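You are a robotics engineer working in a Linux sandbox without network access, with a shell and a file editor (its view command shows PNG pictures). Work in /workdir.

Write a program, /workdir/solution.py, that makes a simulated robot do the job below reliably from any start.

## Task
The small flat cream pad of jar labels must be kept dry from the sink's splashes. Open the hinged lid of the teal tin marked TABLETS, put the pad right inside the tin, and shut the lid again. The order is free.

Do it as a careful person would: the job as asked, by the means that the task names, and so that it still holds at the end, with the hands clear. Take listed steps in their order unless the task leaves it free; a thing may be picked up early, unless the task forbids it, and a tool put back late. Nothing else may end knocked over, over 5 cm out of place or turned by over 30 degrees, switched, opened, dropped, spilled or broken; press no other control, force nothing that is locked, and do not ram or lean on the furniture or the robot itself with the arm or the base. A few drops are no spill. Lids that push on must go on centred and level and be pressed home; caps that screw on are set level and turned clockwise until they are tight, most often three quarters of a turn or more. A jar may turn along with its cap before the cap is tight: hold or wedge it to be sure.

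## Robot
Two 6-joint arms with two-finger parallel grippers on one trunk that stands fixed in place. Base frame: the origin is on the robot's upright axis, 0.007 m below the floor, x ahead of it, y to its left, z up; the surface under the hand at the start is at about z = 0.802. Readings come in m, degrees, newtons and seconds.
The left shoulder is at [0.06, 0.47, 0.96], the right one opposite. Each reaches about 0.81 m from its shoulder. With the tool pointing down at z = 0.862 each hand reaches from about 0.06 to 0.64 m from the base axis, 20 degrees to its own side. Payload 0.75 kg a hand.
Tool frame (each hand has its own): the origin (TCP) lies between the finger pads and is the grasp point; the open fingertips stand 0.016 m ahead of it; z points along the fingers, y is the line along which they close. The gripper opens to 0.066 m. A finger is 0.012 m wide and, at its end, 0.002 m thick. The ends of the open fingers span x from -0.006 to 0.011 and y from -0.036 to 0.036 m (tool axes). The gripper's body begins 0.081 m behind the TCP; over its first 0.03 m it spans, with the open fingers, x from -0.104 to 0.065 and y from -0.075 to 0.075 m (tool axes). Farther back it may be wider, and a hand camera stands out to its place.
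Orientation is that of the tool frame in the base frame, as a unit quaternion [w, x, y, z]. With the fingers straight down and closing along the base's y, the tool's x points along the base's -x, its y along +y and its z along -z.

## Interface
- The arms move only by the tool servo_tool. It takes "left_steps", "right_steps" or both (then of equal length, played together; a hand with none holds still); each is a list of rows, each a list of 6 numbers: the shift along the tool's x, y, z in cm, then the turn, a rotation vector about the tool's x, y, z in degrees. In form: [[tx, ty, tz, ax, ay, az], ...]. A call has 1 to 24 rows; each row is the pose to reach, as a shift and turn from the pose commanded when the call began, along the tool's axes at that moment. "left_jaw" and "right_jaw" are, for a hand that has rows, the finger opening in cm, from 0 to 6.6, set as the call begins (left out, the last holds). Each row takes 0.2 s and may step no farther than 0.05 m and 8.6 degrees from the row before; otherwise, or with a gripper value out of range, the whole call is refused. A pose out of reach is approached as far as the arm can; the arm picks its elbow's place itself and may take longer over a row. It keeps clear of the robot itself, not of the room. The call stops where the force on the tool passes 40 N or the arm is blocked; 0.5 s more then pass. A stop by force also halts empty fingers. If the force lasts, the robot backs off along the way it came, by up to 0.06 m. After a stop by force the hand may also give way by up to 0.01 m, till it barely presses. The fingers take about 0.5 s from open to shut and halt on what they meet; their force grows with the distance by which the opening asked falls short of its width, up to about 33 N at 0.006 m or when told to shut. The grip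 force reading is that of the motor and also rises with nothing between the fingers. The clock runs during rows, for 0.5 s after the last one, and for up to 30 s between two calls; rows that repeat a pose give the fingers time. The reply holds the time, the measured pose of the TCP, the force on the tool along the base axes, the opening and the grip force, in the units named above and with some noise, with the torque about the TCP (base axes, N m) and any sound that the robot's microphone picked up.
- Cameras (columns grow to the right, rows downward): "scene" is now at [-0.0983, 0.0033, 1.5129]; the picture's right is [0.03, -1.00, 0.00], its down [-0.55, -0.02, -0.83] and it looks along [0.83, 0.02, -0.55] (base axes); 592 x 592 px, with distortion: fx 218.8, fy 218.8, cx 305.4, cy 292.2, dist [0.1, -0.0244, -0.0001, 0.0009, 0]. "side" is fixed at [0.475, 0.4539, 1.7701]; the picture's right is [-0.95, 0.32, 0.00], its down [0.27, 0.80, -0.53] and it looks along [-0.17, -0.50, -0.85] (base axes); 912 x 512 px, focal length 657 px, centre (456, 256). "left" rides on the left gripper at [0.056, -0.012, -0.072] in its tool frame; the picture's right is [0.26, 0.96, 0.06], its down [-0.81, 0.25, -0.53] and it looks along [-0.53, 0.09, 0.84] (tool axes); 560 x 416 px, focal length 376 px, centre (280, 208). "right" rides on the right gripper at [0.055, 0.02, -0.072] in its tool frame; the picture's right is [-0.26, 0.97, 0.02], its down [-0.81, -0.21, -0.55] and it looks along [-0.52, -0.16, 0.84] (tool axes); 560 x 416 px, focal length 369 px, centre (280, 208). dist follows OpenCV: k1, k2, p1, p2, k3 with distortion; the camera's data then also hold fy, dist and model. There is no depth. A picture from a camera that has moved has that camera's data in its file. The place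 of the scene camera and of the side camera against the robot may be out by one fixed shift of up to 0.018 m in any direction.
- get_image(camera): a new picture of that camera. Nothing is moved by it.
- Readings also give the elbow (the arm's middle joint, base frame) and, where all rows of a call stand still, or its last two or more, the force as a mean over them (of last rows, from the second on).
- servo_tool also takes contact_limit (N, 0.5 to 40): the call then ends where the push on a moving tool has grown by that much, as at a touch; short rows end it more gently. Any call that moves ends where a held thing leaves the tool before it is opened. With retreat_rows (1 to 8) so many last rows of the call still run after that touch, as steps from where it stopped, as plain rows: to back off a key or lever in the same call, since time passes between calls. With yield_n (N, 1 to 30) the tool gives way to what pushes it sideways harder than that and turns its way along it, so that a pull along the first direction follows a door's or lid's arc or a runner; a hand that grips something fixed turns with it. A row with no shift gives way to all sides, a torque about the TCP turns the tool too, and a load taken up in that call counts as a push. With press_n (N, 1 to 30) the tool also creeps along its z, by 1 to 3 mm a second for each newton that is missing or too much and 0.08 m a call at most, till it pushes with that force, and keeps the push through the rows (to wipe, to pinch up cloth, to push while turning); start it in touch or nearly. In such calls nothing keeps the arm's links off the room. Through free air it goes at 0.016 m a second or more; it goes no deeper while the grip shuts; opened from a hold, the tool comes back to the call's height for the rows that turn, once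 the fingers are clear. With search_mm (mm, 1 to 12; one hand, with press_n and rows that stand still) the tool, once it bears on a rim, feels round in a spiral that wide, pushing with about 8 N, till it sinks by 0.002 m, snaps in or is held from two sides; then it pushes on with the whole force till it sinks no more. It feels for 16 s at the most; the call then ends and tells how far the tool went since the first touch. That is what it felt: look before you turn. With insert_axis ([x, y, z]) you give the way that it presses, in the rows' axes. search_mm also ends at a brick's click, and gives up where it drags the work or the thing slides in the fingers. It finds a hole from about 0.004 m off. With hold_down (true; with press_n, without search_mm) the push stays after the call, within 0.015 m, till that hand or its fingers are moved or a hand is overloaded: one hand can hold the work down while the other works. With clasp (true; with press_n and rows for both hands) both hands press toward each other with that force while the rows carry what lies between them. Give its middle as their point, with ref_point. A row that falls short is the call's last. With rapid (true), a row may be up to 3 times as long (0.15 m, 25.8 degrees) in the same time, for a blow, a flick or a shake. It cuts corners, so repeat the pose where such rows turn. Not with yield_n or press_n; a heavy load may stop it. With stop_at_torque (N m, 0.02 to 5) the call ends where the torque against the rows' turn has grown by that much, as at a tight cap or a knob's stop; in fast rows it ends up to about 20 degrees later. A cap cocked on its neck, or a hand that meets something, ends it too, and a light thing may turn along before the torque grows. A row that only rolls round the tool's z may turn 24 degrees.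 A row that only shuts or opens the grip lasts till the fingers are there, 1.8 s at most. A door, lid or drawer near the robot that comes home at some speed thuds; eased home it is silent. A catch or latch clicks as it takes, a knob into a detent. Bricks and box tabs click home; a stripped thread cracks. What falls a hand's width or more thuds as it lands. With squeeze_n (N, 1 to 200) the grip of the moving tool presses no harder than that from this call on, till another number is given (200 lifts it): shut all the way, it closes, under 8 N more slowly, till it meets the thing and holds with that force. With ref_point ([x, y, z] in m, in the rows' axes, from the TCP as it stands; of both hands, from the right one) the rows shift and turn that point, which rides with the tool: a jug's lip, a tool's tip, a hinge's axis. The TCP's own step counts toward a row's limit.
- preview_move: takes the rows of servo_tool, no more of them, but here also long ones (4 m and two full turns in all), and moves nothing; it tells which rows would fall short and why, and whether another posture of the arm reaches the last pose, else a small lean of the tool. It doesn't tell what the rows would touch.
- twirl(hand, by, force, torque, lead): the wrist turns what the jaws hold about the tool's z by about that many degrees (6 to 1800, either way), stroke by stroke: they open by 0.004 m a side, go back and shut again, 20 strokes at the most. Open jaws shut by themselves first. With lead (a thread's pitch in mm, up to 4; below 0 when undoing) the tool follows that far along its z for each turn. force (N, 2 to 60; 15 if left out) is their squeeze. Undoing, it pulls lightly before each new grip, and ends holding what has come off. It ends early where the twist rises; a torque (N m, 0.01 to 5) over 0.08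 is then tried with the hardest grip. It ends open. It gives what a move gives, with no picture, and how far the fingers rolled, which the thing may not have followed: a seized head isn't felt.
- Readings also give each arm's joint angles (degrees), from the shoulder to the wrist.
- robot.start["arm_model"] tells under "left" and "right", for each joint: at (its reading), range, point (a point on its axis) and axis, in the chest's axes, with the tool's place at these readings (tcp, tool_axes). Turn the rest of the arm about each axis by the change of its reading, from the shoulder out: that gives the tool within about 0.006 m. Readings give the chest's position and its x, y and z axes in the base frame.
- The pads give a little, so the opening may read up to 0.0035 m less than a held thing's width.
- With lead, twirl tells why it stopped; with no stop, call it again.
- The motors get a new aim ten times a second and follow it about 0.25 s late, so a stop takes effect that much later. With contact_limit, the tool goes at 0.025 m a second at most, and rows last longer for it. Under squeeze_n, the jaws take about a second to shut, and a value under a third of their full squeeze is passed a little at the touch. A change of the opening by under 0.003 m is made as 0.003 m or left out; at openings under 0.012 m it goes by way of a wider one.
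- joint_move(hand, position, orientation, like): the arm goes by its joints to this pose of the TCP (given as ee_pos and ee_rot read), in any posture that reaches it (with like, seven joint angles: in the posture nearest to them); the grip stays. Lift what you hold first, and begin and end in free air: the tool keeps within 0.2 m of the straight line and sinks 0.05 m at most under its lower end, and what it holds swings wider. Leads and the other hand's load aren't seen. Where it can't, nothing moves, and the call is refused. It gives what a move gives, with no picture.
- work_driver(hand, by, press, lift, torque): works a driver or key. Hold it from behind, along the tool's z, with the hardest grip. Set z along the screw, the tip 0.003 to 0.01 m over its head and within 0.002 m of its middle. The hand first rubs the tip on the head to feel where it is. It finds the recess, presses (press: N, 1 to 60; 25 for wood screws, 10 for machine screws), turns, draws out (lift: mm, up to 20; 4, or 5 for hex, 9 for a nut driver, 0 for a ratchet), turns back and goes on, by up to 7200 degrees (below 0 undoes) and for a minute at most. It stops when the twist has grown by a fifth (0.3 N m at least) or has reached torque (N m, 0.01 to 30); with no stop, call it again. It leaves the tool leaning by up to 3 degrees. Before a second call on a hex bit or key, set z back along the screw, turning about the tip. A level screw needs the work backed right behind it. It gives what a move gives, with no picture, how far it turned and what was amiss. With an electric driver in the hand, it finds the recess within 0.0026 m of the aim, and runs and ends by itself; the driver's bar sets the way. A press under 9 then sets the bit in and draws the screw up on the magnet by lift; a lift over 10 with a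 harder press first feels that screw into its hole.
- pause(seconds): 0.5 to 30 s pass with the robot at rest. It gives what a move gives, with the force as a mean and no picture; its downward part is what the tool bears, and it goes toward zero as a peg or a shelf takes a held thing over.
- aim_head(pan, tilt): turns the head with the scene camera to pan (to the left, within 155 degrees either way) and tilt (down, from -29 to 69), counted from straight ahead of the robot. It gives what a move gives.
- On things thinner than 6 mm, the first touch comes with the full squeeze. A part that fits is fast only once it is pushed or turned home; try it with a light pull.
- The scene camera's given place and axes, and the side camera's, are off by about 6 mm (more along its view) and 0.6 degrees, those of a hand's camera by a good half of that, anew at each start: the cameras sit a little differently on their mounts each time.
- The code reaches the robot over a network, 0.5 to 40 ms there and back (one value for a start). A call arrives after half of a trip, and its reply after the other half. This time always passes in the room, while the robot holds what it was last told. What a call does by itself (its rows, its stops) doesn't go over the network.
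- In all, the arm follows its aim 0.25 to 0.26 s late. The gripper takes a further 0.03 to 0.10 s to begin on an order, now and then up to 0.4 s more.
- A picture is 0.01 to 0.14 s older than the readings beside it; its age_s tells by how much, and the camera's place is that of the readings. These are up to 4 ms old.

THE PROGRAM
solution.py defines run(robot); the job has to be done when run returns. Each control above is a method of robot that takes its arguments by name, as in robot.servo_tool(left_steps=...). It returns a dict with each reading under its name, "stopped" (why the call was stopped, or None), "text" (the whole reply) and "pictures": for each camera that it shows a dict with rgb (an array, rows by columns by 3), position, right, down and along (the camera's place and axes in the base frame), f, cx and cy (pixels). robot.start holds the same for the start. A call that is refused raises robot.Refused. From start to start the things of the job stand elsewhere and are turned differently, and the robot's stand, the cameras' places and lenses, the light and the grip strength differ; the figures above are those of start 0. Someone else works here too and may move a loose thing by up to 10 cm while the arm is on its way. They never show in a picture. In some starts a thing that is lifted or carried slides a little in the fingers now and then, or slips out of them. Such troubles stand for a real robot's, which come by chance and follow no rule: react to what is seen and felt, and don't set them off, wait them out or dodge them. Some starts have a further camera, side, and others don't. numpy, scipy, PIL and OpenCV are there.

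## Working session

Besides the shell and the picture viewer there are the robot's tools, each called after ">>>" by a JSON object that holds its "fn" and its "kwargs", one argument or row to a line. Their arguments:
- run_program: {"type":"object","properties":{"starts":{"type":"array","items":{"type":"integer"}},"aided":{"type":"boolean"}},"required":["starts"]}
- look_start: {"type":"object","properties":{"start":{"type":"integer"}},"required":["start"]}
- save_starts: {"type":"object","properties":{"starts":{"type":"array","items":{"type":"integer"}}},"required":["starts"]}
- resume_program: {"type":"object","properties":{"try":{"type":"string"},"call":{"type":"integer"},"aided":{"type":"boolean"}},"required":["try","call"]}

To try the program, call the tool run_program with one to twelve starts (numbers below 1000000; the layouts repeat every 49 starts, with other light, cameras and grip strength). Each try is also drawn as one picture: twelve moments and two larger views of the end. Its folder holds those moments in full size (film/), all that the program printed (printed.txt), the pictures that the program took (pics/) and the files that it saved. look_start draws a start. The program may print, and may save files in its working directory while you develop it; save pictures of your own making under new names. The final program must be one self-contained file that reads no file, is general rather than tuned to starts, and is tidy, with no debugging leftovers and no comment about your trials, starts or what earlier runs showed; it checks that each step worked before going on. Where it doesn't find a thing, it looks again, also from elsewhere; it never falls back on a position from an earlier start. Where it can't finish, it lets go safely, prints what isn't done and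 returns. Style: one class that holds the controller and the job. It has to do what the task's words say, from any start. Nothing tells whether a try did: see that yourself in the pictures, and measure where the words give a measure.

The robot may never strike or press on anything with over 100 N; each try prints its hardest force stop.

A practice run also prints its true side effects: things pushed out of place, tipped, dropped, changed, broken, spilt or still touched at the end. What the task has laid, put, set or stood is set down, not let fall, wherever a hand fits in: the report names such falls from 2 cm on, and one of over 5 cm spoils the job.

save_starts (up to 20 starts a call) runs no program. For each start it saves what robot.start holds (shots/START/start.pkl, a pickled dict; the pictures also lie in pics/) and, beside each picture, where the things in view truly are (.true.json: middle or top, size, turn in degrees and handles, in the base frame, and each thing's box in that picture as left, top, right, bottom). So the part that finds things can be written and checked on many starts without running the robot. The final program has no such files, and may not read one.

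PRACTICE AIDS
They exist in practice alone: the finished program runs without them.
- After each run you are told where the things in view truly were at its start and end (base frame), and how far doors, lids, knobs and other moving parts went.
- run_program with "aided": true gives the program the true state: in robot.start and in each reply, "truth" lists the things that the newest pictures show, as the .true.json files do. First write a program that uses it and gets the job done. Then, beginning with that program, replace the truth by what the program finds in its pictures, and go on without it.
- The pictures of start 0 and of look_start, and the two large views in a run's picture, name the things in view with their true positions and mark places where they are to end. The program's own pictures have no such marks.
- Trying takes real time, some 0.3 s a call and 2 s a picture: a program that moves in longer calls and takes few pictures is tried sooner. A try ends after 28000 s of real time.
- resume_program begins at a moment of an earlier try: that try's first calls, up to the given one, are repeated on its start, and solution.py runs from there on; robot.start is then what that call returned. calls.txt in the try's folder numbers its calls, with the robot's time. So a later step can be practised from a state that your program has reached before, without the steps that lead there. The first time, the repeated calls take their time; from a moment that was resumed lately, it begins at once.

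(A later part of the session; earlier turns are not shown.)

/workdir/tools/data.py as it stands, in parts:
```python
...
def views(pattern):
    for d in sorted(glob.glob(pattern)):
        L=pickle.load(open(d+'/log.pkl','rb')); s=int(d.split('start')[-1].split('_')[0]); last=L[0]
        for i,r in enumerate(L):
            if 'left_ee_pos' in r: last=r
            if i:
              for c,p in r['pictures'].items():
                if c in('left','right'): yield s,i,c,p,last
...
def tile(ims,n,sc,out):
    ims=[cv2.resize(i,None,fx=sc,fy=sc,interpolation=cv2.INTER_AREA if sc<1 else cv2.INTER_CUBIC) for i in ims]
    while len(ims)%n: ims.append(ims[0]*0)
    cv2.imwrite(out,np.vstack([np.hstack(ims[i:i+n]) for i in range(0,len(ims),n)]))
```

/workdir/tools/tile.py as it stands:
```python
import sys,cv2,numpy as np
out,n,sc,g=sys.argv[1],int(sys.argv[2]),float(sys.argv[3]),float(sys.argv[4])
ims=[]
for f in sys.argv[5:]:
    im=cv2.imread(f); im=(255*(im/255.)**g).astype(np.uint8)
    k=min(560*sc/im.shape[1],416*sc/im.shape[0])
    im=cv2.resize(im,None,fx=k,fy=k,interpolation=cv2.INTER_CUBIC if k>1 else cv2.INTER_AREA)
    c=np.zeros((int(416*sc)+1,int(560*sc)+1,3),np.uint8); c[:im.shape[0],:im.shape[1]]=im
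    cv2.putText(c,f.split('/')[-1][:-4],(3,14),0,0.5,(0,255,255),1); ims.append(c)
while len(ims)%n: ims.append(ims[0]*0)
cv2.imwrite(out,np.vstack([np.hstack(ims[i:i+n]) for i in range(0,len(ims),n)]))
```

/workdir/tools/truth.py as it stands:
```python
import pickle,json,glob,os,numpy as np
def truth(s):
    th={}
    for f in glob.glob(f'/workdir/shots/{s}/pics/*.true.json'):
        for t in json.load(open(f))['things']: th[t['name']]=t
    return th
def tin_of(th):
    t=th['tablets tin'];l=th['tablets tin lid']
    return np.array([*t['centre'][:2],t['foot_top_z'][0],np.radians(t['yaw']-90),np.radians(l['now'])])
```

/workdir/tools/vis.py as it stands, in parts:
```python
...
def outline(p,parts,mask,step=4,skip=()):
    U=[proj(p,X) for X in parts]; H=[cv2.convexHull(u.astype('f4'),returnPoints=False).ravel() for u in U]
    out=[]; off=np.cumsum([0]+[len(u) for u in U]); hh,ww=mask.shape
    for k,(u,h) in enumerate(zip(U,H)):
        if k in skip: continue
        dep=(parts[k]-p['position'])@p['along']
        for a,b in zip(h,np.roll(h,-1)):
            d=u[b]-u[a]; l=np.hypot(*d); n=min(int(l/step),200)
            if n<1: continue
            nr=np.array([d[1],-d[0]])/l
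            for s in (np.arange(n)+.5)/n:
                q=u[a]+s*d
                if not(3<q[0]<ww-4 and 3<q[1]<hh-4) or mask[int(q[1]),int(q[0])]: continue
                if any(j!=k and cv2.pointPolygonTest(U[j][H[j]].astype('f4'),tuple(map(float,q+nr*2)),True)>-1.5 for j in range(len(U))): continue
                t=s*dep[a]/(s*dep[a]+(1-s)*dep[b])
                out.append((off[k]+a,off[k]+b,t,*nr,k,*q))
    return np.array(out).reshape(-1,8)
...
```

View /workdir/v/a.png

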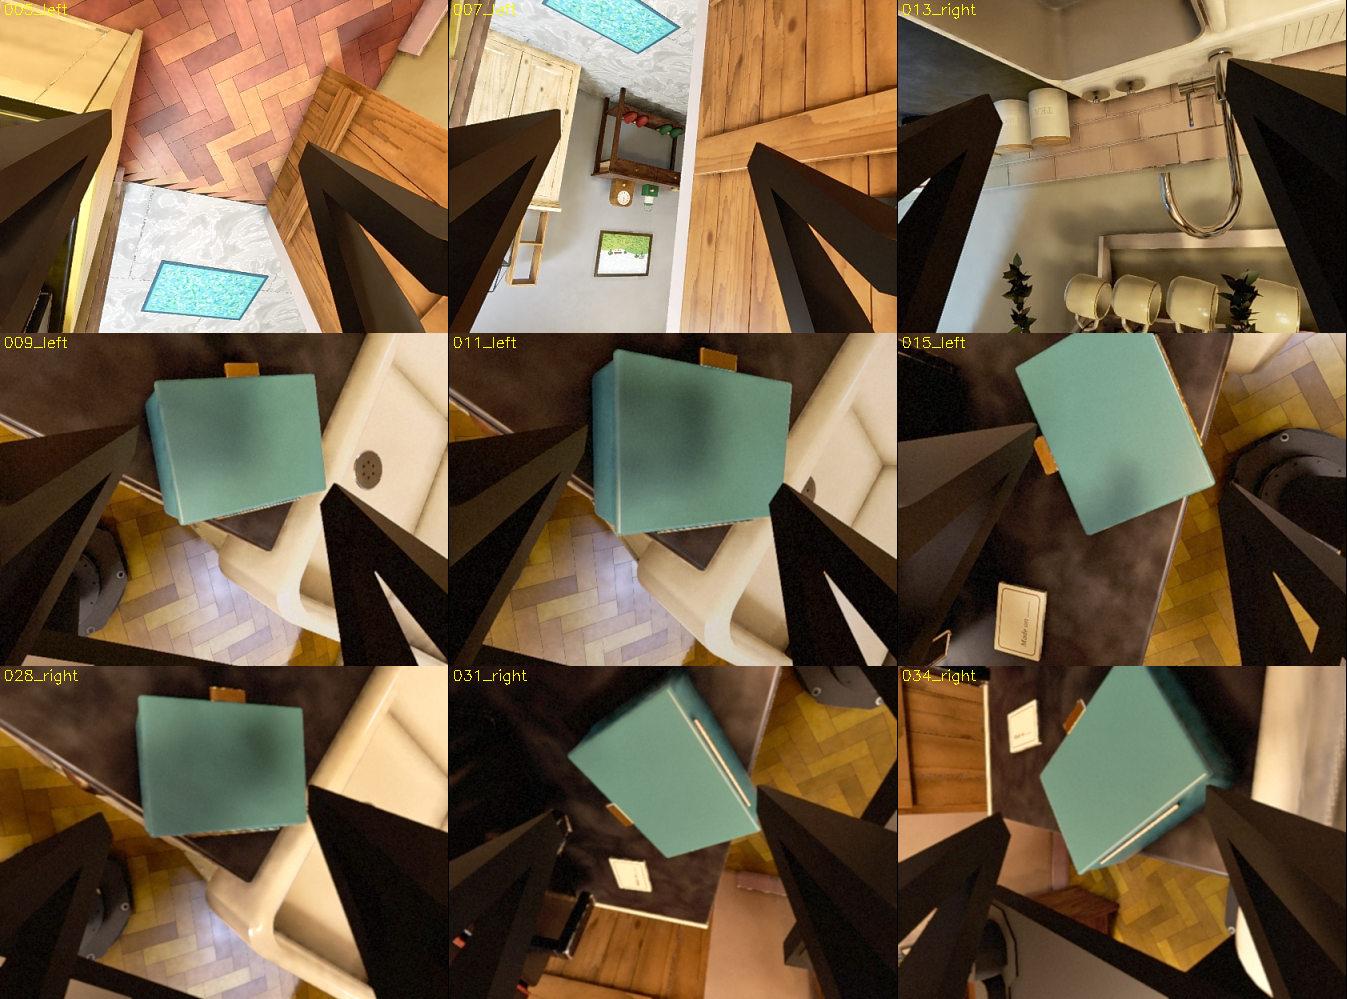

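```bash
mkdir -p /workdir/src; cd /workdir; cat > src/a_head.py <<'EOF'
"""Open the TABLETS tin, lay the pad of jar labels in it and shut the lid.

Lengths are in metres and angles in radians. Frames are 4 x 4 matrices in the
base frame; the helpers work on whole arrays of them.
"""
import cv2
import numpy as np
from scipy.spatial.transform import Rotation

DEG = np.pi / 180
HANDS = ("left", "right")
SIDE = {"left": 1, "right": -1}

UPPER_ARM, FOREARM, HAND_LENGTH, ARM_CRANK = 0.30594, 0.3, 0.1998, 11.31 * DEG
JOINT_LOW = np.array([-100, -60, 36, -168, 15, -168]) * DEG
JOINT_HIGH = np.array([100, 78, 160, 168, 122, 168]) * DEG
JAW_OPEN, FINGERTIP = 0.066, 0.016

TIN_DEPTH, TIN_WIDTH, TIN_HEIGHT = 0.110, 0.150, 0.050
HINGE = (-0.057, 0.0, 0.051)
LID_EDGE, TAB_END, TAB_WIDTH, LID_THICKNESS = 0.113, 0.126, 0.030, 0.005
PAD_SIZE = np.array([0.080, 0.055, 0.006])

# Places in the vector of estimates: joint offsets, camera mounts, the counter's
# height, the tin (x, y, yaw), its lid's angle, the pad and the fryer (x, y, yaw).
OFFSETS = {"left": slice(0, 6), "right": slice(6, 12)}
MOUNT = {"left": slice(12, 18), "right": slice(18, 24), "scene": slice(24, 30)}
COUNTER, LID = 30, 31
PLACE = {"tin": slice(32, 35), "pad": slice(35, 38), "fryer": slice(38, 41)}
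UNKNOWNS = 41


def turn(axis, angle):
    """Frames turned about the x, y or z axis (0, 1, 2)."""
    angle = np.asarray(angle, float)
    i, j = (axis + 1) % 3, (axis + 2) % 3
    frame = np.tile(np.eye(4), angle.shape + (1, 1))
    frame[..., i, i] = frame[..., j, j] = np.cos(angle)
    frame[..., j, i], frame[..., i, j] = np.sin(angle), -np.sin(angle)
    return frame


def shift(x=0.0, y=0.0, z=0.0):
    """Frames shifted by x, y and z."""
    offset = np.stack(np.broadcast_arrays(x, y, z), -1)
    frame = np.tile(np.eye(4), offset.shape[:-1] + (1, 1))
    frame[..., :3, 3] = offset
    return frame


def carry(frame, points):
    """Points given in a frame, in that frame's parent."""
    return points @ np.swapaxes(frame[..., :3, :3], -1, -2) + frame[..., None, :3, 3]


def distance(a, b):
    """The shift and the angle between frames."""
    trace = (a[..., :3, :3] * b[..., :3, :3]).sum((-1, -2))
    return (np.linalg.norm(a[..., :3, 3] - b[..., :3, 3], axis=-1),
            np.arccos(np.clip((trace - 1) / 2, -1, 1)))


def pointing(heading, tilt, roll=0.0):
    """A tool that points down, tilted towards a heading and rolled about itself."""
    return turn(2, heading) @ turn(1, np.pi - tilt) @ turn(2, roll)


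def shoulder(hand):
    return np.array([0.06, 0.47 * SIDE[hand], 0.96])


def forearm(hand, q):
    """The frame at the wrist, with z along the forearm."""
    return (shift(*shoulder(hand)) @ turn(2, q[..., 0]) @ turn(1, q[..., 1])
            @ shift(z=UPPER_ARM) @ turn(1, q[..., 2]) @ shift(z=FOREARM))


def forward(hand, q):
    """The tool's frame at these joint angles."""
    return (forearm(hand, q) @ turn(2, q[..., 3]) @ turn(1, q[..., 4])
            @ turn(2, q[..., 5]) @ shift(z=HAND_LENGTH))


def inverse(hand, tool):
    """The joint angles for a tool frame; out of reach, the elbow comes out straight."""
    x, y, z = np.moveaxis(tool[..., :3, 3] - tool[..., :3, 2] * HAND_LENGTH - shoulder(hand), -1, 0)
    cosine = (x * x + y * y + z * z - UPPER_ARM ** 2 - FOREARM ** 2) / (2 * UPPER_ARM * FOREARM)
    elbow = np.arccos(np.clip(cosine, -1, 1))
    lean = (np.arctan2(np.hypot(x, y), z)
            - np.arctan2(FOREARM * np.sin(elbow), UPPER_ARM + FOREARM * np.cos(elbow)))
    waist = np.arctan2(y, x)
    m = turn(1, -lean - elbow) @ turn(2, -waist) @ tool
    return np.stack([waist, lean, elbow, np.arctan2(m[..., 1, 2], m[..., 0, 2]),
                     np.arccos(np.clip(m[..., 2, 2], -1, 1)),
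                     np.arctan2(m[..., 2, 1], -m[..., 2, 0])], -1)


def subdivide(hand, path, step, angle):
    """A joint path with rows added, so that the tool's steps keep within the limits."""
    rows = [path[0]]
    for a, b in zip(path, path[1:]):
        fine = forward(hand, np.linspace(a, b, 13))
        moved, turned = distance(fine[:-1], fine[1:])
        count = 12 * max(moved.max() / step, turned.max() / angle, np.abs(b - a).max() / 18 / angle)
        rows.extend(np.linspace(a, b, int(count) + 2)[1:])
    return np.array(rows)


def slab(x0, x1, y, levels, radius=0.0):
    """The corners of a rounded block; levels are pairs of a height and an inset."""
    angle = np.linspace(0, np.pi / 2, 4 if radius > 0.003 else 2)
    return np.array([[cx + sx * (radius - inset) * np.cos(a),
                      sy * (y - radius + (radius - inset) * np.sin(a)), z]
                     for z, inset in levels for cx, sx in ((x0 + radius, -1), (x1 - radius, 1))
                     for sy in (-1, 1) for a in (angle if radius else [0])])


BODY_CORNERS = slab(-TIN_DEPTH / 2, TIN_DEPTH / 2, TIN_WIDTH / 2,
                    [(0, 0.002), (0.002, 0), (TIN_HEIGHT, 0)], 0.007)
LID_CORNERS = slab(0.001, LID_EDGE, TIN_WIDTH / 2 + 0.001,
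                   [(-0.0005, 0.0015), (0.001, 0), (0.0038, 0), (0.0053, 0.0015)], 0.002)
TAB_CORNERS = slab(LID_EDGE - 0.001, TAB_END, TAB_WIDTH / 2, [(0.001, 0), (LID_THICKNESS, 0)])
PAD_CORNERS = slab(-PAD_SIZE[0] / 2, PAD_SIZE[0] / 2, PAD_SIZE[1] / 2, [(0, 0), (PAD_SIZE[2], 0)])
# A finger's cross-sections at its tip, in its middle and at its root; y counts from its pad.
FINGER = np.array([[[-1.6, 0.4, 16], [-1.5, 1.0, 16], [8.4, 2.0, 16], [8.4, 0.5, 16]],
                   [[-14.5, 3.9, -20], [-12, 17, -20], [15.5, 17.8, -20], [18.5, 2.7, -20]],
                   [[-31, 6, -66], [-28, 29, -66], [28, 29, -66], [31, 6, -66]]]) / 1000


def fingers(jaw, sections=3):
    """The corners of both fingers in the tool's frame."""
    corners = FINGER[:sections].reshape(-1, 3) + [0, jaw / 2, 0]
    return [corners, corners * [1, -1, 1]]


def sample(image, pixels):
    """An image's values at fractional pixels; NaN outside it."""
    grid = pixels.reshape(len(pixels), -1, 2).astype(np.float32)
    values = cv2.remap(image, grid, None, cv2.INTER_LINEAR, borderValue=(np.nan,) * 4)
    return values.reshape(pixels.shape[:-1] + image.shape[2:])


class Trouble(Exception):
    """A step didn't work."""


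EOF
cat > src/b_arm.py <<'EOF'
class LabelsIntoTin:
    """The arms' controller, the estimate of the scene and the job."""

    def __init__(self, robot):
        self.robot = robot
        self.reading = robot.start
        self.random = np.random.default_rng(0)
        self.known = set()
        self.held = None

        self.x = np.zeros(UNKNOWNS)
        spread = np.full(UNKNOWNS, 0.01)
        for hand in HANDS:
            spread[OFFSETS[hand]] = np.array([1.2, 1.2, 1.5, 2, 2, 3.5]) * DEG
            spread[MOUNT[hand]] = [0.004] * 3 + [0.35 * DEG] * 3
        spread[MOUNT["scene"]] = [0.008] * 3 + [0.6 * DEG] * 3
        self.x[COUNTER] = 0.91
        self.P = np.diag(spread ** 2)

        self.bracket = {hand: np.linalg.inv(self.read_tool(hand))
                        @ self.camera_frame(robot.start["pictures"][hand]) for hand in HANDS}
        self.lead = {hand: np.zeros(6) for hand in HANDS}
        self.friction = {hand: np.tile([0.0, 1.0], (6, 1)) for hand in HANDS}
        self.friction_doubt = {hand: np.tile(np.diag([DEG ** 2, 0.1]), (6, 1, 1)) for hand in HANDS}
        self.command = {hand: self.read_joints(hand) - self.dead_band(self.read_joints(hand))[0]
                        for hand in HANDS}

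    # ---------------------------------------------------------------- arms

    def read_tool(self, hand):
        """The tool's frame as the motors read it."""
        angles = np.delete(self.reading[f"{hand}_joint angles"], 2) * DEG
        angles[[0, 3, 5]] *= -SIDE[hand]
        tool = forward(hand, angles + [0, ARM_CRANK, -ARM_CRANK, 0, 0, 0])
        tool[:3, 3] = self.reading[f"{hand}_ee_pos"]
        return tool

    def read_joints(self, hand):
        return inverse(hand, self.read_tool(hand))

    def joints(self, hand):
        """Where the joints truly are, as far as the cameras have shown."""
        return self.read_joints(hand) + self.x[OFFSETS[hand]]

    def tool(self, hand):
        return forward(hand, self.joints(hand))

    def jaw(self, hand):
        return self.reading[f"{hand}_gripper_width"]

    @staticmethod
    def dead_band(q):
        """How far each joint sags off its command, and half the play that friction leaves it."""
        reach = UPPER_ARM * np.sin(q[1]) + FOREARM * np.sin(q[1] + q[2])
        return (np.array([0, 4.8 * (reach - 0.22), 0, 0, 0, 0]) * DEG,
                np.array([0.15, 0.2 + 2.1 * reach, 0.45, 0.3, 0.12, 0.12]) * DEG)

    def learn_friction(self, hand, travel):
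        """Update each joint's bias and friction scale from where a free move ended."""
        q = self.read_joints(hand)
        sag, play = self.dead_band(q)
        for j in np.flatnonzero(np.abs(self.lead[hand]) > 0.99):
            doubt, slope = self.friction_doubt[hand][j], np.array([1, -play[j] * self.lead[hand][j]])
            doubt[0, 0] += DEG ** 2 * (0.002 + min(travel, 0.5))
            surprise = q[j] - self.command[hand][j] - sag[j] - slope @ self.friction[hand][j]
            gain = doubt @ slope / (slope @ doubt @ slope + (0.07 * DEG) ** 2)
            self.friction[hand][j] += gain * surprise
            doubt -= np.outer(gain, slope @ doubt)
        self.friction[hand][:, 1] = self.friction[hand][:, 1].clip(0.3, 2)

    def drive(self, hand, goals, step=0.035, free=True, **options):
        """Move through true joint angles, leading friction. False if the move was stopped."""
        start = self.joints(hand)
        path = subdivide(hand, [start, *goals], step, min(6 * DEG, 250 * DEG * step))
        path -= self.x[OFFSETS[hand]]
        bias, scale = self.friction[hand].T
        commands = [self.command[hand]]
        for before, q in zip(path, path[1:]):
            self.lead[hand] = np.clip(self.lead[hand] + (q - before) / (0.04 * DEG), -1, 1)
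            sag, play = self.dead_band(q)
            commands.append(q - sag - bias + scale * play * self.lead[hand])
        done = self.send(hand, subdivide(hand, commands, 0.048, 8.3 * DEG)[1:], **options)

        moved, turned = distance(forward(hand, start), self.tool(hand))
        travel = moved + 0.2 * turned
        drift = np.array([0.7, 0.9, 1.0, 1.2, 1.2, 1.5]) * DEG
        self.P[OFFSETS[hand], OFFSETS[hand]] += np.diag(drift ** 2 * min(travel + 0.01, 0.5))
        if not done:
            self.lead[hand] = np.zeros(6)
            self.friction[hand][:, 0] = 0
            self.friction_doubt[hand][:, 0, 0] += DEG ** 2
            q = self.read_joints(hand)
            self.command[hand] = q - self.dead_band(q)[0]
        elif free:
            self.learn_friction(hand, travel)
        return done

    def send(self, hand, commands, jaw=None, **options):
        """Play joint commands as rows of servo_tool."""
        if jaw is not None:
            options[f"{hand}_jaw"] = round(100 * jaw, 2)
        for first in range(0, len(commands), 24):
            chunk = commands[first:first + 24]
            steps = np.linalg.inv(forward(hand, self.command[hand])) @ forward(hand, chunk)
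            rows = np.c_[100 * steps[:, :3, 3],
                         Rotation.from_matrix(steps[:, :3, :3]).as_rotvec(degrees=True)]
            self.reading = self.robot.servo_tool(**{f"{hand}_steps": rows.tolist()}, **options)
            self.command[hand] = chunk[-1]
            if self.reading["stopped"]:
                return False
        return True

    def grip(self, hand, jaw, rows=3, **options):
        """Set the fingers' opening with the arm at rest."""
        self.send(hand, np.tile(self.command[hand], (rows, 1)), jaw=jaw, **options)

    def line(self, hand, goal, step=0.01, **options):
        """Move the tool straight to a frame."""
        start = self.tool(hand)
        count = int(distance(start, goal)[0] / 0.02) + 1
        ends = inverse(hand, np.array([start, goal]))
        tools = forward(hand, np.linspace(*ends, count + 1)[1:])
        tools[:, :3, 3] = np.linspace(start[:3, 3], goal[:3, 3], count + 1)[1:]
        return self.drive(hand, inverse(hand, tools), step, **options)

    def settle(self, hand, goal, tolerance=0.001):
        """Correct the tool's pose until it is on the goal; gives the distance left."""
        for _ in range(4):
            moved, turned = distance(self.tool(hand), goal)
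            if moved < tolerance and turned < 10 * tolerance or not self.line(hand, goal):
                break
        return distance(self.tool(hand), goal)[0]

EOF
cat > src/c_vision.py <<'EOF'
    # ---------------------------------------------------------------- seeing

    @staticmethod
    def camera_frame(picture):
        frame = np.eye(4)
        frame[:3] = np.transpose([picture[key] for key in ("right", "down", "along", "position")])
        return frame

    def take(self, camera):
        """A new picture, with the state of the hand that took it."""
        view = dict(self.robot.get_image(camera=camera)["pictures"][camera], camera=camera)
        if camera in HANDS:
            view.update(joints=self.read_joints(camera), jaw=self.jaw(camera))
        return view

    def view_tool(self, view, x):
        return forward(view["camera"], view["joints"] + x[OFFSETS[view["camera"]]])

    def eye(self, view, x):
        """The true frame of the camera."""
        camera = view["camera"]
        error = shift(*x[MOUNT[camera]][:3])
        error[:3, :3] = Rotation.from_rotvec(x[MOUNT[camera]][3:]).as_matrix()
        if camera in HANDS:
            return self.view_tool(view, x) @ self.bracket[camera] @ error
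        return self.camera_frame(view) @ error

    def project(self, view, x, points):
        """The pixels of points, and their depths."""
        local = carry(np.linalg.inv(self.eye(view, x)), points)
        depth = np.maximum(local[:, 2:], 0.005)
        plane = local[:, :2] / depth
        if view.get("dist") is not None:
            k1, k2 = view["dist"][:2]
            r2 = np.minimum((plane ** 2).sum(1, keepdims=True), 3)
            plane = plane * (1 + k1 * r2 + k2 * r2 ** 2)
        focal = [view["f"], view.get("fy") or view["f"]]
        return plane * focal + [view["cx"], view["cy"]], depth[:, 0]

    def frame(self, thing, x=None):
        """The frame of a thing that stands on the counter."""
        x = self.x if x is None else x
        px, py, yaw = x[PLACE[thing]]
        return shift(px, py, x[COUNTER]) @ turn(2, yaw)

    def lid_frame(self, angle, x=None):
        return self.frame("tin", x) @ shift(*HINGE) @ turn(1, -np.asarray(angle))

    def parts(self, thing, view, x):
        """The corners of each convex part of a thing."""
        if thing == "fingers":
            return [carry(self.view_tool(view, x), part) for part in fingers(view["jaw"], 2)]
        if thing == "pad":
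            return [carry(self.frame("pad", x), PAD_CORNERS)]
        lid = self.lid_frame(x[LID], x)
        return [carry(self.frame("tin", x), BODY_CORNERS), carry(lid, LID_CORNERS),
                carry(lid, TAB_CORNERS)]

    def hidden(self, thing, view):
        """The pixels where something else stands before the thing."""
        mask = np.zeros(view["rgb"].shape[:2], np.uint8)
        covers = []
        if view["camera"] in HANDS and thing != "fingers":
            covers += [carry(self.view_tool(view, self.x), part) for part in fingers(view["jaw"])]
        for corners in covers:
            pixels = self.project(view, self.x, corners)[0].clip(-4000, 4000)
            cv2.fillConvexPoly(mask, cv2.convexHull(pixels.astype(np.int32)), 1)
        return cv2.dilate(mask, np.ones((11, 11))) > 0

    @staticmethod
    def likeness(thing, rgb):
        """An image that steps down by about one where the thing ends."""
        red, green, blue = np.moveaxis(cv2.GaussianBlur(rgb.astype(np.float32), (0, 0), 0.7), -1, 0)
        if thing == "tin":
            cyan = 0.6 * green + 0.4 * blue
            return np.clip((cyan - red) / (cyan + red + 25), -0.04, 0.2) / 0.1
        if thing == "pad":
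            return np.log(red + green + 60) / 0.5
        return -np.log(red + green + blue + 30) / 0.5

    def outline(self, thing, view, x):
        """Points on the thing's outline: weights of its corners, pixels and outward normals."""
        parts = self.parts(thing, view, x)
        pixels, depth = self.project(view, x, np.vstack(parts))
        first = np.cumsum([0] + [len(part) for part in parts])
        hulls = [a + cv2.convexHull(pixels[a:b].astype(np.float32), returnPoints=False).ravel()
                 for a, b in zip(first, first[1:])]
        spacing = 4 if view["camera"] in HANDS else 1.5
        weights, points, normals = [np.zeros((0, len(pixels)))], [np.zeros((0, 2))], [np.zeros((0, 2))]
        for hull in hulls[:2]:
            for a, b in zip(hull, np.roll(hull, -1)):
                edge = pixels[b] - pixels[a]
                count = int(min(np.hypot(*edge) / spacing, 80))
                root = thing == "fingers" and min(a % 8, b % 8) >= 4
                if count < 1 or root or min(depth[a], depth[b]) < 0.01:
                    continue
                along = (np.arange(count) + 0.5) / count
                point = pixels[a] + along[:, None] * edge
                normal = np.array([edge[1], -edge[0]]) / np.hypot(*edge)
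                keep = np.ones(count, bool)
                for other in hulls:
                    if other is not hull:
                        polygon = pixels[other].astype(np.float32)
                        keep &= [cv2.pointPolygonTest(polygon, tuple(p), True) < -0.3 * spacing
                                 for p in point + 0.5 * spacing * normal]
                weight = np.zeros((count, len(pixels)))
                weight[:, b] = along * depth[a] / (along * depth[a] + (1 - along) * depth[b])
                weight[:, a] = 1 - weight[:, b]
                weights.append(weight[keep])
                points.append(point[keep])
                normals.append(np.tile(normal, (keep.sum(), 1)))
        return np.vstack(weights), np.vstack(points), np.vstack(normals)

    def slopes(self, thing, view, x, weights, points):
        """How the outline's pixels move with each unknown."""
        camera = view["camera"]
        used = np.r_[MOUNT[camera], OFFSETS.get(camera, slice(0, 0)), COUNTER, LID,
                     PLACE.get(thing, slice(0, 0))]
        slopes = np.zeros((len(points), 2, UNKNOWNS))
        for i in used:
            other = x + 1e-5 * np.eye(UNKNOWNS)[i]
            corners = np.vstack(self.parts(thing, view, other))
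            slopes[:, :, i] = (self.project(view, other, weights @ corners)[0] - points) / 1e-5
        return slopes

    def coarse_match(self, likeness, points, normals, slopes, doubt):
        """The likely change of the unknowns that lays the outline best on the picture."""
        values, vectors = np.linalg.eigh(doubt)
        root = vectors * np.sqrt(values.clip(0))
        _, sizes, modes = np.linalg.svd((slopes @ root).reshape(-1, UNKNOWNS), full_matrices=False)
        basis = root @ modes[:7].T
        motion = slopes @ basis
        blur = np.clip(sizes[0] / np.sqrt(len(points)) / 4, 0.8, 9)
        best = np.zeros((1, basis.shape[1]))
        for spread in (1.4, 0.5, 0.25, 0.12):
            smooth = cv2.GaussianBlur(likeness, (0, 0), blur / 2)
            trials = best[self.random.integers(len(best), size=2000)]
            trials[20:] += spread * self.random.normal(size=trials[20:].shape)
            moved = points + np.einsum("nak,tk->tna", motion, trials)
            steps = sample(smooth, moved - blur * normals) - sample(smooth, moved + blur * normals)
            score = np.nan_to_num(steps).clip(-1, 1).mean(1) - 0.002 * (trials ** 2).sum(1)
            best = trials[np.argsort(-score)[:6]]
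            blur = max(0.8, 0.6 * blur)
        return basis @ best[0]

    @staticmethod
    def edges(colour, likeness, points, normals, reach):
        """The way along each normal to the thing's edge, and how clear that edge is."""
        way = np.arange(-reach - 3, reach + 3.1, 0.5)
        across = normals[:, None, None, ::-1] * [1, -1] * np.array([[-1], [0], [1]])
        grid = points[:, None, None] + way[:, None, None] * normals[:, None, None] + across
        colours, likes = sample(colour, grid).mean(2), sample(likeness, grid).mean(2)
        contrast = np.nan_to_num(np.linalg.norm(colours[:, 8:-4] - colours[:, 4:-8], axis=-1))
        score = contrast * np.nan_to_num(likes[:, :-12] - likes[:, 12:]).clip(0, 1)
        rows, peak = np.arange(len(points)), score[:, 1:-1].argmax(1) + 1
        a, b, c = (contrast[rows, peak + k] for k in (-1, 0, 1))
        fraction = np.clip(0.5 * (a - c) / np.minimum(a - 2 * b + c, -1e-6), -1, 1)
        strength = score[rows, peak]
        return way[6:-6][peak] + 0.5 * fraction, np.minimum(strength / 20, 1) * (strength > 3)

    def match(self, thing, view, prior, doubt):
        """Fit the thing's outline to a picture: the share that fits, the estimate and its doubt."""
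        likeness = self.likeness(thing, view["rgb"])
        likeness[self.hidden(thing, view)] = np.nan
        colour = view["rgb"].astype(np.float32)
        if thing == "fingers":
            colour = 16 * np.sqrt(colour + 4)
        x, information = prior.copy(), np.linalg.inv(doubt)
        fine = view["camera"] in HANDS
        for reach in (0, 8, 5, 3, 3) if fine else (0, 2, 2, 1.5):
            weights, points, normals = self.outline(thing, view, x)
            seen = np.isfinite(sample(likeness, points)) if len(points) else np.zeros(0, bool)
            if seen.sum() < 16:
                return 0.0, prior, doubt
            weights, points, normals = weights[seen], points[seen], normals[seen]
            slopes = self.slopes(thing, view, x, weights, points)
            if not reach:
                few = slice(None, None, len(points) // 80 + 1)
                x += self.coarse_match(likeness, points[few], normals[few], slopes[few], doubt)
                continue
            gaps, clarity = self.edges(colour, likeness, points, normals, reach)
            slope = np.einsum("na,nak->nk", normals, slopes)
            scale, change = max(0.75, reach / 4), np.zeros(UNKNOWNS)
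            for _ in range(5):
                miss = (gaps - slope @ change) / scale
                weight = 0.15 * clarity / (1 + miss ** 2) / scale ** 2
                total = information + slope.T @ (weight[:, None] * slope)
                change = np.linalg.solve(total, slope.T @ (weight * gaps) - information @ (x - prior))
            x += change
        self.dbg = (thing, view, x, points, points + gaps[:, None] * normals, miss, clarity)  # DEV
        return np.mean((np.abs(miss) < 1.6) & (clarity > 0)), x, np.linalg.inv(total)

    def observe(self, thing, view, needed=0.6):
        """Take over the fit of a thing if enough of its outline is there."""
        share, x, doubt = self.match(thing, view, self.x, self.P)
        self.note('observe', thing, view["camera"], share, x)  # DEV
        if share >= needed:
            self.x, self.P = x, doubt
        return share >= needed

    def forget(self, index, spread):
        """Drop what is known of some unknowns beyond the given spread."""
        index = np.r_[index]
        self.P[index] = self.P[:, index] = 0
        self.P[index, index] = np.square(spread)

    def loosen(self, index, spread):
        """Allow for a change of some unknowns."""
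        index = np.r_[index]
        self.P[index, index] += np.square(spread)

EOF
cat > tools/dev.py <<'EOF'


import pickle, time
np.set_printoptions(precision=4, suppress=True, linewidth=170)
class Rec:
    def __init__(s, robot):
        s.r = robot; s.start = robot.start; s.log = [robot.start]; s.Refused = robot.Refused; s.truth = {}; s.see(robot.start)
    def see(s, r):
        for t in (r.get('truth') or []):
            if isinstance(t, dict): s.truth[t['name']] = t
    def __getattr__(s, name):
        def f(**k):
            r = getattr(s.r, name)(**k); s.see(r); s.log.append(dict(r, _call=(name, k)))
            if r.get('stopped'): print('STOP', len(s.log) - 1, r['stopped'])
            return r
        return f
    def tin(s):
        t = s.truth['tablets tin']; l = s.truth['tablets tin lid']
        return np.array([*t['centre'][:2], np.radians(t['yaw'] - 90), np.radians(l['now']), t['foot_top_z'][0]])
    def pad(s):
        t = s.truth['pad of jar labels']; return np.array([*t['centre'][:2], np.radians(t['yaw'])])
def draw(job):
    thing, view, x, points, found, miss, clarity = job.dbg
    im = (255 * (view['rgb'][:, :, ::-1] / 255.) ** .7).astype('u1').copy()
    for X in job.parts(thing, view, x):
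        cv2.polylines(im, [cv2.convexHull((job.project(view, x, X)[0].clip(-4000, 4000) * 16).astype('i4'))], True, (0, 0, 255), 1, cv2.LINE_AA, 4)
    if view['camera'] != 'scene':
        for q, m, c in zip(found, miss, clarity):
            if c > 0: cv2.circle(im, tuple(q.round().astype(int)), 1, (0, 255, 0) if abs(m) < 1.6 else (255, 0, 255), -1)
    return im
def note(job, what, *a):
    n = len(job.robot.log) - 1
    if what == 'observe':
        thing, cam, share, x = a; d = x - job.x
        s = f'{n} {thing}/{cam} {share:.2f}'
        if thing == 'fingers': s += ' mount %s' % np.round(x[MOUNT[cam]][:3] * 1000, 1)
        else:
            s += ' at %.3f %.3f %.0f z0 %.3f lid %.1f' % (*x[PLACE[thing]][:2], x[PLACE[thing]][2] / DEG, x[COUNTER], x[LID] / DEG)
            if cam in HANDS and hasattr(job, 'dbg'):
                v = job.dbg[1]
                rel = lambda x: (np.linalg.inv(job.view_tool(v, x)) @ job.frame(thing, x))[:3, 3]
                s += ' rel %s dq %s' % (np.round((rel(x) - rel(job.x)) * 1000, 1), np.round(x[OFFSETS[cam]] / DEG, 1))
        print(s)
        if hasattr(job, 'dbg'): cv2.imwrite(f'fit_{n:03d}_{thing}_{cam}.png', draw(job))
    else: print(n, what, *a)
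LabelsIntoTin.note = note
EOF
cat > tools/off1.py <<'EOF'
# offline: replay pictures of logged runs through the EKF
import glob,sys,os
exec(open('/workdir/tools/truth.py').read())
class Fake:
    Refused=Exception
    def __init__(s,L): s.start=L[0]; s.log=[0]
os.chdir('/workdir/v')
for d in sorted(glob.glob(sys.argv[1])):
    L=pickle.load(open(d+'/log.pkl','rb')); s=int(d.split('start')[-1]); th=truth(s); t=tin_of(th)
    job=LabelsIntoTin(Fake(L)); print(d,t[:3],t[3:]/DEG)
    job.x[PLACE['tin']]=t[[0,1,3]]+[.005,-.005,.05]; job.x[LID]=0.1; job.forget(np.r_[PLACE['tin'],LID],[.01,.01,.08,.12])
    p=th['pad of jar labels']; job.x[PLACE['pad']]=[*p['centre'][:2],np.radians(p['yaw'])]; job.forget(PLACE['pad'],[.01,.01,.08])
    for h in HANDS:
        v=dict(L[0]['pictures'][h],camera=h,joints=job.read_joints(h),jaw=job.jaw(h)); t0=time.time(); job.observe('fingers',v,.4)
    prev={h:job.tool(h) for h in HANDS}
    for i,r in enumerate(L[1:],1):
        job.robot.log.append(0)
        if 'left_ee_pos' in r: job.reading=r
        for c,p in r['pictures'].items():
            if c=='side': continue
            v=dict(p,camera=c)
            if c in HANDS:
                v.update(joints=job.read_joints(c),jaw=job.jaw(c))
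                m,a=distance(prev[c],job.tool(c)); prev[c]=job.tool(c)
                job.loosen(OFFSETS[c],np.array([0.7,0.9,1.0,1.2,1.2,1.5])*DEG*min(m+.2*a+.01,.5)**.5)
            t0=time.time()
            if '007' in d and c in HANDS: job.observe('fingers',v,.4)
            else: job.observe('tin',v); job.observe('pad',v)
    print('time',time.time()-t0)
EOF
cat src/a_head.py src/b_arm.py src/c_vision.py tools/dev.py tools/off1.py > /tmp/t.py; rm -f v/fit*; python3 /tmp/t.py '/workdir/runs/007*'; python3 /tmp/t.py '/workdir/runs/006_start1'
```

```text
/workdir/runs/007_start14 [0.476 0.005 0.906] [-66.  -0.]
0 fingers/left 0.62 mount [ 1.2  1.4 -6.4]
0 fingers/right 0.94 mount [-2.9 -1.7 12.2]
4 tin/scene 0.89 at 0.483 0.005 -65 z0 0.912 lid 6.2
4 pad/scene 1.00 at 0.567 0.201 170 z0 0.912 lid 6.3
5 fingers/left 0.81 mount [ 1.   1.4 -6.5]
7 fingers/left 0.99 mount [ 1.   1.4 -6.5]
9 fingers/left 0.76 mount [ 1.   1.4 -6.5]
10 fingers/right 0.98 mount [-2.9 -1.7 12.3]
12 fingers/right 0.93 mount [-2.9 -1.7 12.3]
14 fingers/right 0.93 mount [-2.9 -1.7 12.4]
time 0.0608212947845459
/workdir/runs/007_start27 [ 0.528 -0.09   0.918] [-19.  -0.]
0 fingers/left 0.86 mount [ 1.1 -2.6 -0.7]
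0 fingers/right 0.70 mount [0.3 0.8 4.2]
4 tin/scene 0.89 at 0.535 -0.090 -18 z0 0.912 lid 6.1
4 pad/scene 1.00 at 0.500 0.122 153 z0 0.912 lid 5.9
5 fingers/left 0.84 mount [ 1.1 -2.5 -0.7]
7 fingers/left 0.98 mount [ 1.1 -2.5 -0.7]
9 fingers/left 0.89 mount [ 1.  -2.4 -0.7]
10 fingers/right 0.98 mount [-0.   0.8  4.2]
12 fingers/right 0.99 mount [-0.   0.8  4.3]
14 fingers/right 0.78 mount [0.1 0.7 4.3]
time 0.059715986251831055
/workdir/runs/007_start34 [ 0.534 -0.007  0.906] [-99.   0.]
0 fingers/left 0.64 mount [ 0.9  1.5 -4.8]
0 fingers/right 1.00 mount [-3.3 -0.1 -0.5]
4 tin/scene 0.95 at 0.542 -0.011 -99 z0 0.912 lid 8.6
4 pad/scene 1.00 at 0.453 0.190 -72 z0 0.913 lid 8.7
5 fingers/left 0.65 mount [ 0.9  1.6 -4.8]
7 fingers/left 1.00 mount [ 1.   1.7 -4.8]
9 fingers/left 0.63 mount [ 1.1  1.7 -4.8]
10 fingers/right 0.97 mount [-3.4 -0.1 -0.5]
12 fingers/right 0.96 mount [-3.3 -0.1 -0.4]
14 fingers/right 0.91 mount [-3.2 -0.1 -0.4]
time 0.062436580657958984
/workdir/runs/006_start1 [ 0.448 -0.071  0.904] [33. -0.]
0 fingers/left 0.76 mount [ 0.6 -0.3 -3.9]
0 fingers/right 0.80 mount [-1.1 -4.2  6.4]
4 tin/scene 0.91 at 0.456 -0.075 36 z0 0.908 lid 4.7
4 pad/scene 1.00 at 0.536 0.150 -89 z0 0.909 lid 4.6
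7 tin/left 0.77 at 0.453 -0.069 36 z0 0.906 lid 4.0 rel [-5.   7.8 -3.8] dq [ 0.3  0.4 -0.2  0.9  2.2 -3.1]
7 pad/left 0.00 at 0.539 0.155 -89 z0 0.906 lid 4.0 rel [0. 0. 0.] dq [ 0.3  0.4 -0.2  0.9  2.2 -3.1]
9 tin/left 0.74 at 0.453 -0.066 37 z0 0.907 lid 3.2 rel [-0.9  0.4 -0.9] dq [ 0.5  0.5 -0.7  0.7  3.  -2.9]
9 pad/left 0.00 at 0.539 0.157 -89 z0 0.907 lid 3.2 rel [0. 0. 0.] dq [ 0.5  0.5 -0.7  0.7  3.  -2.9]
12 tin/left 0.95 at 0.453 -0.064 37 z0 0.905 lid 2.9 rel [-6.1  9.8  1.6] dq [ 0.7  0.5 -0.8  1.   1.9 -3. ]
12 pad/left 0.34 at 0.540 0.161 -90 z0 0.905 lid 3.6 rel [-2.3 12.7 -5. ] dq [ 1.3  0.7 -1.1  0.5  1.4 -0.9]
15 tin/left 0.76 at 0.455 -0.063 36 z0 0.906 lid 2.4 rel [-2.8  6.   0.5] dq [ 0.9 -0.2 -0.1  0.2  1.9 -2.7]
15 pad/left 0.00 at 0.542 0.159 -89 z0 0.906 lid 2.4 rel [0. 0. 0.] dq [ 0.9 -0.2 -0.1  0.2  1.9 -2.7]
17 tin/left 0.82 at 0.457 -0.062 36 z0 0.908 lid 1.8 rel [ 1.   6.7 -4.1] dq [ 1.1  0.2 -0.3  0.6  2.7 -2.2]
17 pad/left 0.00 at 0.544 0.160 -89 z0 0.908 lid 1.8 rel [0. 0. 0.] dq [ 1.1  0.2 -0.3  0.6  2.7 -2.2]
21 tin/right 0.93 at 0.455 -0.061 36 z0 0.909 lid 1.8 rel [-9.9  1.2 -2.4] dq [-0.7 -0.5 -0.2  1.3 -1.7 -2.2]
21 pad/right 0.00 at 0.543 0.160 -90 z0 0.909 lid 1.8 rel [0. 0. 0.] dq [-0.7 -0.5 -0.2  1.3 -1.7 -2.2]
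23 tin/right 0.79 at 0.455 -0.061 36 z0 0.910 lid 1.6 rel [ 1.9 -2.  -1.5] dq [-0.3 -0.4 -0.3  1.1 -1.7 -2.6]
23 pad/right 0.19 at 0.540 0.160 -89 z0 0.910 lid 1.7 rel [-0.8  5.1 -0.1] dq [-0.2 -0.5  0.   0.9 -2.1 -2.3]
25 tin/right 0.62 at 0.453 -0.062 36 z0 0.911 lid 1.6 rel [ 6.8  3.8 -1.1] dq [ 0.1 -0.2 -0.6  1.2 -0.7 -1.8]
25 pad/right 0.19 at 0.541 0.159 -90 z0 0.910 lid 1.6 rel [-3.2 -0.9 -1.4] dq [ 0.1 -0.1 -0.6  1.1 -0.9 -1.7]
29 tin/right 0.76 at 0.451 -0.062 36 z0 0.912 lid 1.4 rel [ 6.7 -2.5  0.1] dq [-0.4 -0.6 -0.4  1.3 -0.4 -2. ]
29 pad/right 0.00 at 0.541 0.157 -90 z0 0.912 lid 1.4 rel [0. 0. 0.] dq [-0.4 -0.6 -0.4  1.3 -0.4 -2. ]
33 tin/right 0.79 at 0.450 -0.063 35 z0 0.910 lid 1.2 rel [-0.9  1.2 -1.4] dq [-0.8 -0.4 -0.6  2.1 -0.6 -2.8]
33 pad/right 0.00 at 0.541 0.156 -90 z0 0.910 lid 1.2 rel [0. 0. 0.] dq [-0.8 -0.4 -0.6  2.1 -0.6 -2.8]
time 0.08890151977539062
```

```bash
cd /workdir; python3 tools/tile.py v/a.png 3 0.9 1 v/fit_007_tin_left.png v/fit_009_tin_left.png v/fit_015_tin_left.png v/fit_023_tin_right.png v/fit_025_tin_right.png v/fit_029_tin_right.png
```

```text
(no output)
```

View /workdir/v/a.png

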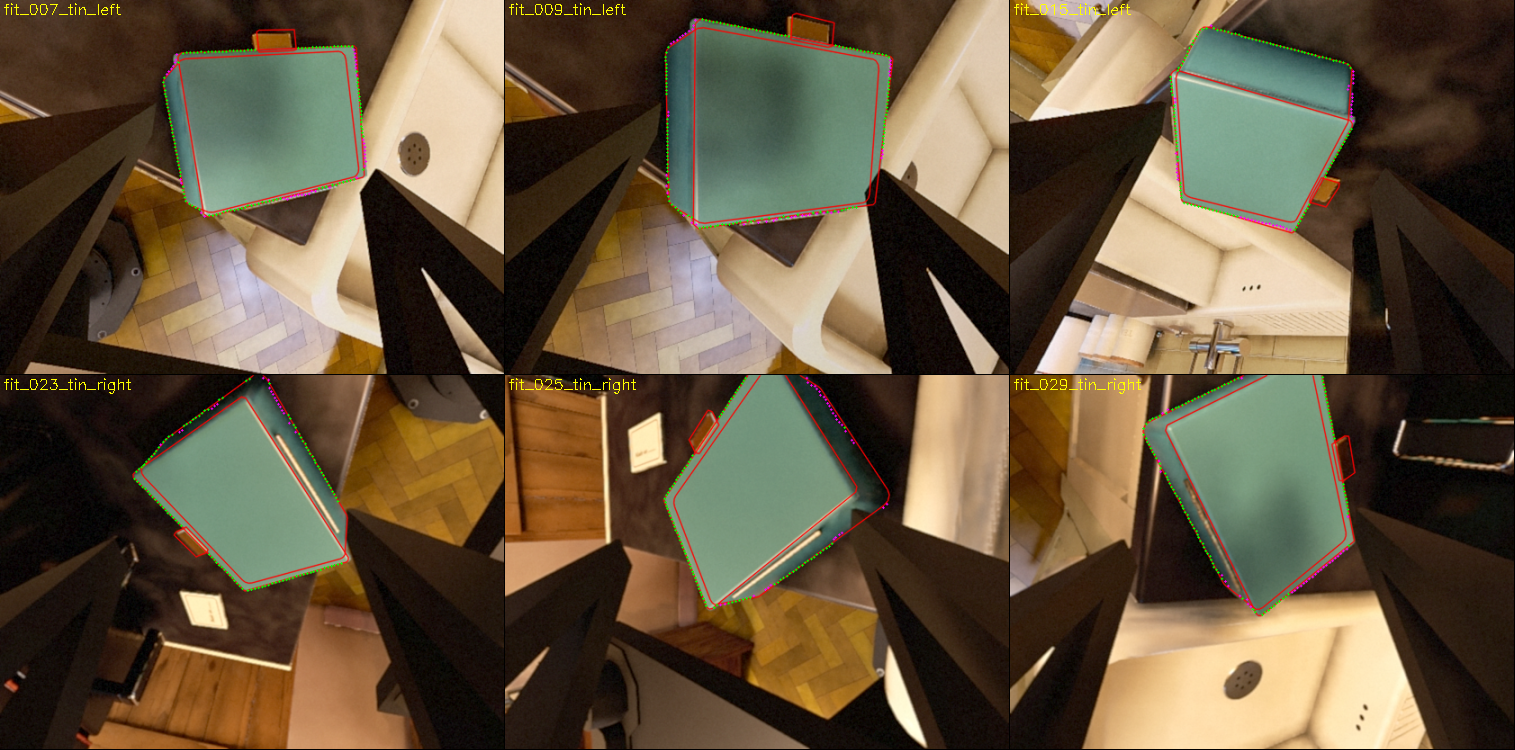

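```bash
cd /workdir; python3 - <<'EOF'
s=open('src/c_vision.py').read()
s=s.replace('''    def slopes(self, thing, view, x, weights, points):
        """How the outline's pixels move with each unknown."""
''','''    def slopes(self, thing, view, x, weights):
        """How the outline's pixels move with each unknown."""
        def pixels(state):
            return self.project(view, state, weights @ np.vstack(self.parts(thing, view, state)))[0]

''')
s=s.replace('''        slopes = np.zeros((len(points), 2, UNKNOWNS))
        for i in used:
            other = x + 1e-5 * np.eye(UNKNOWNS)[i]
            corners = np.vstack(self.parts(thing, view, other))
            slopes[:, :, i] = (self.project(view, other, weights @ corners)[0] - points) / 1e-5
''','''        slopes, points = np.zeros((len(weights), 2, UNKNOWNS)), pixels(x)
        for i in used:
            slopes[:, :, i] = (pixels(x + 1e-5 * np.eye(UNKNOWNS)[i]) - points) / 1e-5
''')
s=s.replace("self.slopes(thing, view, x, weights, points)","self.slopes(thing, view, x, weights)")
open('src/c_vision.py','w').write(s)
EOF
cat src/a_head.py src/b_arm.py src/c_vision.py tools/dev.py tools/off1.py > /tmp/t.py; rm -f v/fit*; python3 /tmp/t.py '/workdir/runs/006_start*' | grep -v 'pad/.* 0.[0-4]'
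```

```text
/workdir/runs/006_start1 [ 0.448 -0.071  0.904] [33. -0.]
0 fingers/left 0.76 mount [ 0.6 -0.3 -3.9]
0 fingers/right 0.80 mount [-1.1 -4.2  6.4]
4 tin/scene 0.97 at 0.452 -0.074 34 z0 0.908 lid 0.3
7 tin/left 0.84 at 0.447 -0.071 33 z0 0.905 lid 0.3 rel [-1.2  9.6 -6. ] dq [ 0.7  0.4  0.1 -0.6  1.2 -0.2]
9 tin/left 0.81 at 0.446 -0.070 33 z0 0.904 lid 0.2 rel [-0.7 -0.1  0.3] dq [ 0.8  0.4 -0.1 -0.9  1.5  0.1]
12 tin/left 0.96 at 0.446 -0.070 34 z0 0.903 lid 0.2 rel [ 0.3 -1.  -0.4] dq [ 0.8  0.5 -0.1 -0.9  1.5  0. ]
15 tin/left 0.91 at 0.446 -0.069 33 z0 0.903 lid 0.1 rel [-0.3  0.3  0.9] dq [ 0.7  0.2  0.3 -0.7  1.5  0.1]
17 tin/left 0.84 at 0.446 -0.069 33 z0 0.903 lid 0.2 rel [ 0.1 -0.5 -0.8] dq [ 0.8  0.3  0.2 -0.8  1.4  0.1]
21 tin/right 0.94 at 0.446 -0.069 33 z0 0.904 lid 0.1 rel [4.8 4.7 0.5] dq [-0.3 -0.2  0.1  1.2  0.1  0.2]
23 tin/right 0.80 at 0.446 -0.069 33 z0 0.904 lid 0.1 rel [ 0.9 -0.1 -0.3] dq [-0.1 -0.2  0.2  1.  -0.   0.2]
25 tin/right 0.69 at 0.446 -0.068 33 z0 0.904 lid 0.1 rel [ 1.1 -0.9  0.2] dq [-0.1 -0.2  0.3  1.  -0.   0. ]
29 tin/right 0.93 at 0.446 -0.068 33 z0 0.904 lid 0.1 rel [-0.  -1.3  0.4] dq [-0.3 -0.2 -0.   1.2  0.2  0. ]
33 tin/right 0.78 at 0.446 -0.069 33 z0 0.904 lid 0.0 rel [ 0.6  0.1 -0.2] dq [-0.5 -0.1 -0.1  1.6  0.3 -0.5]
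time 0.08407282829284668
/workdir/runs/006_start10 [ 0.49  -0.016  0.905] [-266.   -0.]
0 fingers/left 0.67 mount [-0.2 -0.4  1. ]
0 fingers/right 0.75 mount [1.6 1.7 1. ]
4 tin/scene 1.00 at 0.489 -0.014 -267 z0 0.909 lid 1.0
6 tin/left 0.61 at 0.488 -0.016 -267 z0 0.907 lid 0.5 rel [-2.5  4.4  0.3] dq [ 0.1 -0.  -0.2  0.8  0.7  2. ]
8 tin/left 0.95 at 0.489 -0.016 -266 z0 0.907 lid 0.6 rel [ 4.8 -2.1  2. ] dq [ 0.1 -0.1 -0.2  1.3  0.6  1.4]
11 tin/left 0.48 at 0.489 -0.016 -266 z0 0.907 lid 0.6 rel [ 1.8 -0.7  0.2] dq [-0.3 -0.1 -0.2  1.6  0.5  0.9]
14 tin/left 0.80 at 0.488 -0.016 -266 z0 0.906 lid 0.4 rel [ 1.3 -0.6 -0. ] dq [-0.4 -0.1  0.   1.8  0.1  0.3]
16 tin/left 0.71 at 0.488 -0.015 -266 z0 0.906 lid 0.4 rel [ 1.  -2.1  1.4] dq [-0.5 -0.1 -0.1  1.9  0.2  0.3]
19 tin/left 0.99 at 0.488 -0.015 -266 z0 0.906 lid 0.3 rel [-0.2  0.8 -1.6] dq [-0.6  0.1 -0.1  2.3  0.2  0.1]
22 tin/left 0.97 at 0.488 -0.015 -266 z0 0.905 lid 0.3 rel [-0.3  0.9  0.4] dq [-0.6  0.1 -0.1  2.2  0.3 -0.1]
24 tin/left 0.61 at 0.487 -0.015 -266 z0 0.905 lid 0.3 rel [-0.8  2.3 -1.3] dq [-0.6  0.1  0.1  2.1  0.2  0.1]
27 tin/right 0.94 at 0.489 -0.013 -266 z0 0.907 lid 0.2 rel [-14.3  -7.4   2.3] dq [ 0.2 -0.5  0.1  1.8 -1.6  3.2]
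29 tin/right 0.95 at 0.491 -0.012 -266 z0 0.906 lid 0.2 rel [ 1.8 -2.   1.2] dq [-0.1 -0.5  0.4  2.  -2.1  3. ]
31 tin/right 0.72 at 0.490 -0.012 -266 z0 0.907 lid 0.2 rel [ 0.8 -3.6  1.1] dq [ 0.1 -0.8  0.6  2.2 -2.3  2.9]
33 tin/right 0.94 at 0.490 -0.012 -266 z0 0.907 lid 0.2 rel [ 3.5 -0.8 -1.2] dq [-0.2 -0.9  0.8  2.3 -2.3  2.8]
35 tin/right 0.92 at 0.490 -0.012 -266 z0 0.907 lid 0.2 rel [-0.3  0.8 -0.2] dq [-0.1 -0.9  0.8  2.3 -2.2  2.9]
time 0.07967519760131836
/workdir/runs/006_start3 [ 0.468 -0.055  0.909] [-109.     9.2]
0 fingers/left 0.63 mount [ 0.7  2.1 -2.1]
0 fingers/right 0.85 mount [1.1 0.7 3.4]
4 tin/scene 0.99 at 0.478 -0.062 -109 z0 0.908 lid 7.5Traceback (most recent call last):
  File "/tmp/t.py", line 565, in <module>
    else: job.observe('tin',v); job.observe('pad',v)
          ~~~~~~~~~~~^^^^^^^^^
  File "/tmp/t.py", line 476, in observe
    self.note('observe', thing, view["camera"], share, x)  # DEV
    ~~~~~~~~~^^^^^^^^^^^^^^^^^^^^^^^^^^^^^^^^^^^^^^^^^^^^
  File "/tmp/t.py", line 533, in note
    s += ' rel %s dq %s' % (np.round((rel(x) - rel(job.x)) * 1000, 1), np.round(x[OFFSETS[cam]] / DEG, 1))
                                      ~~~^^^
  File "/tmp/t.py", line 532, in <lambda>
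    rel = lambda x: (np.linalg.inv(job.view_tool(v, x)) @ job.frame(thing, x))[:3, 3]
                                   ~~~~~~~~~~~~~^^^^^^
  File "/tmp/t.py", line 296, in view_tool
    return forward(view["camera"], view["joints"] + x[OFFSETS[view["camera"]]])
                                   ~~~~^^^^^^^^^^
KeyError: 'joints'
```

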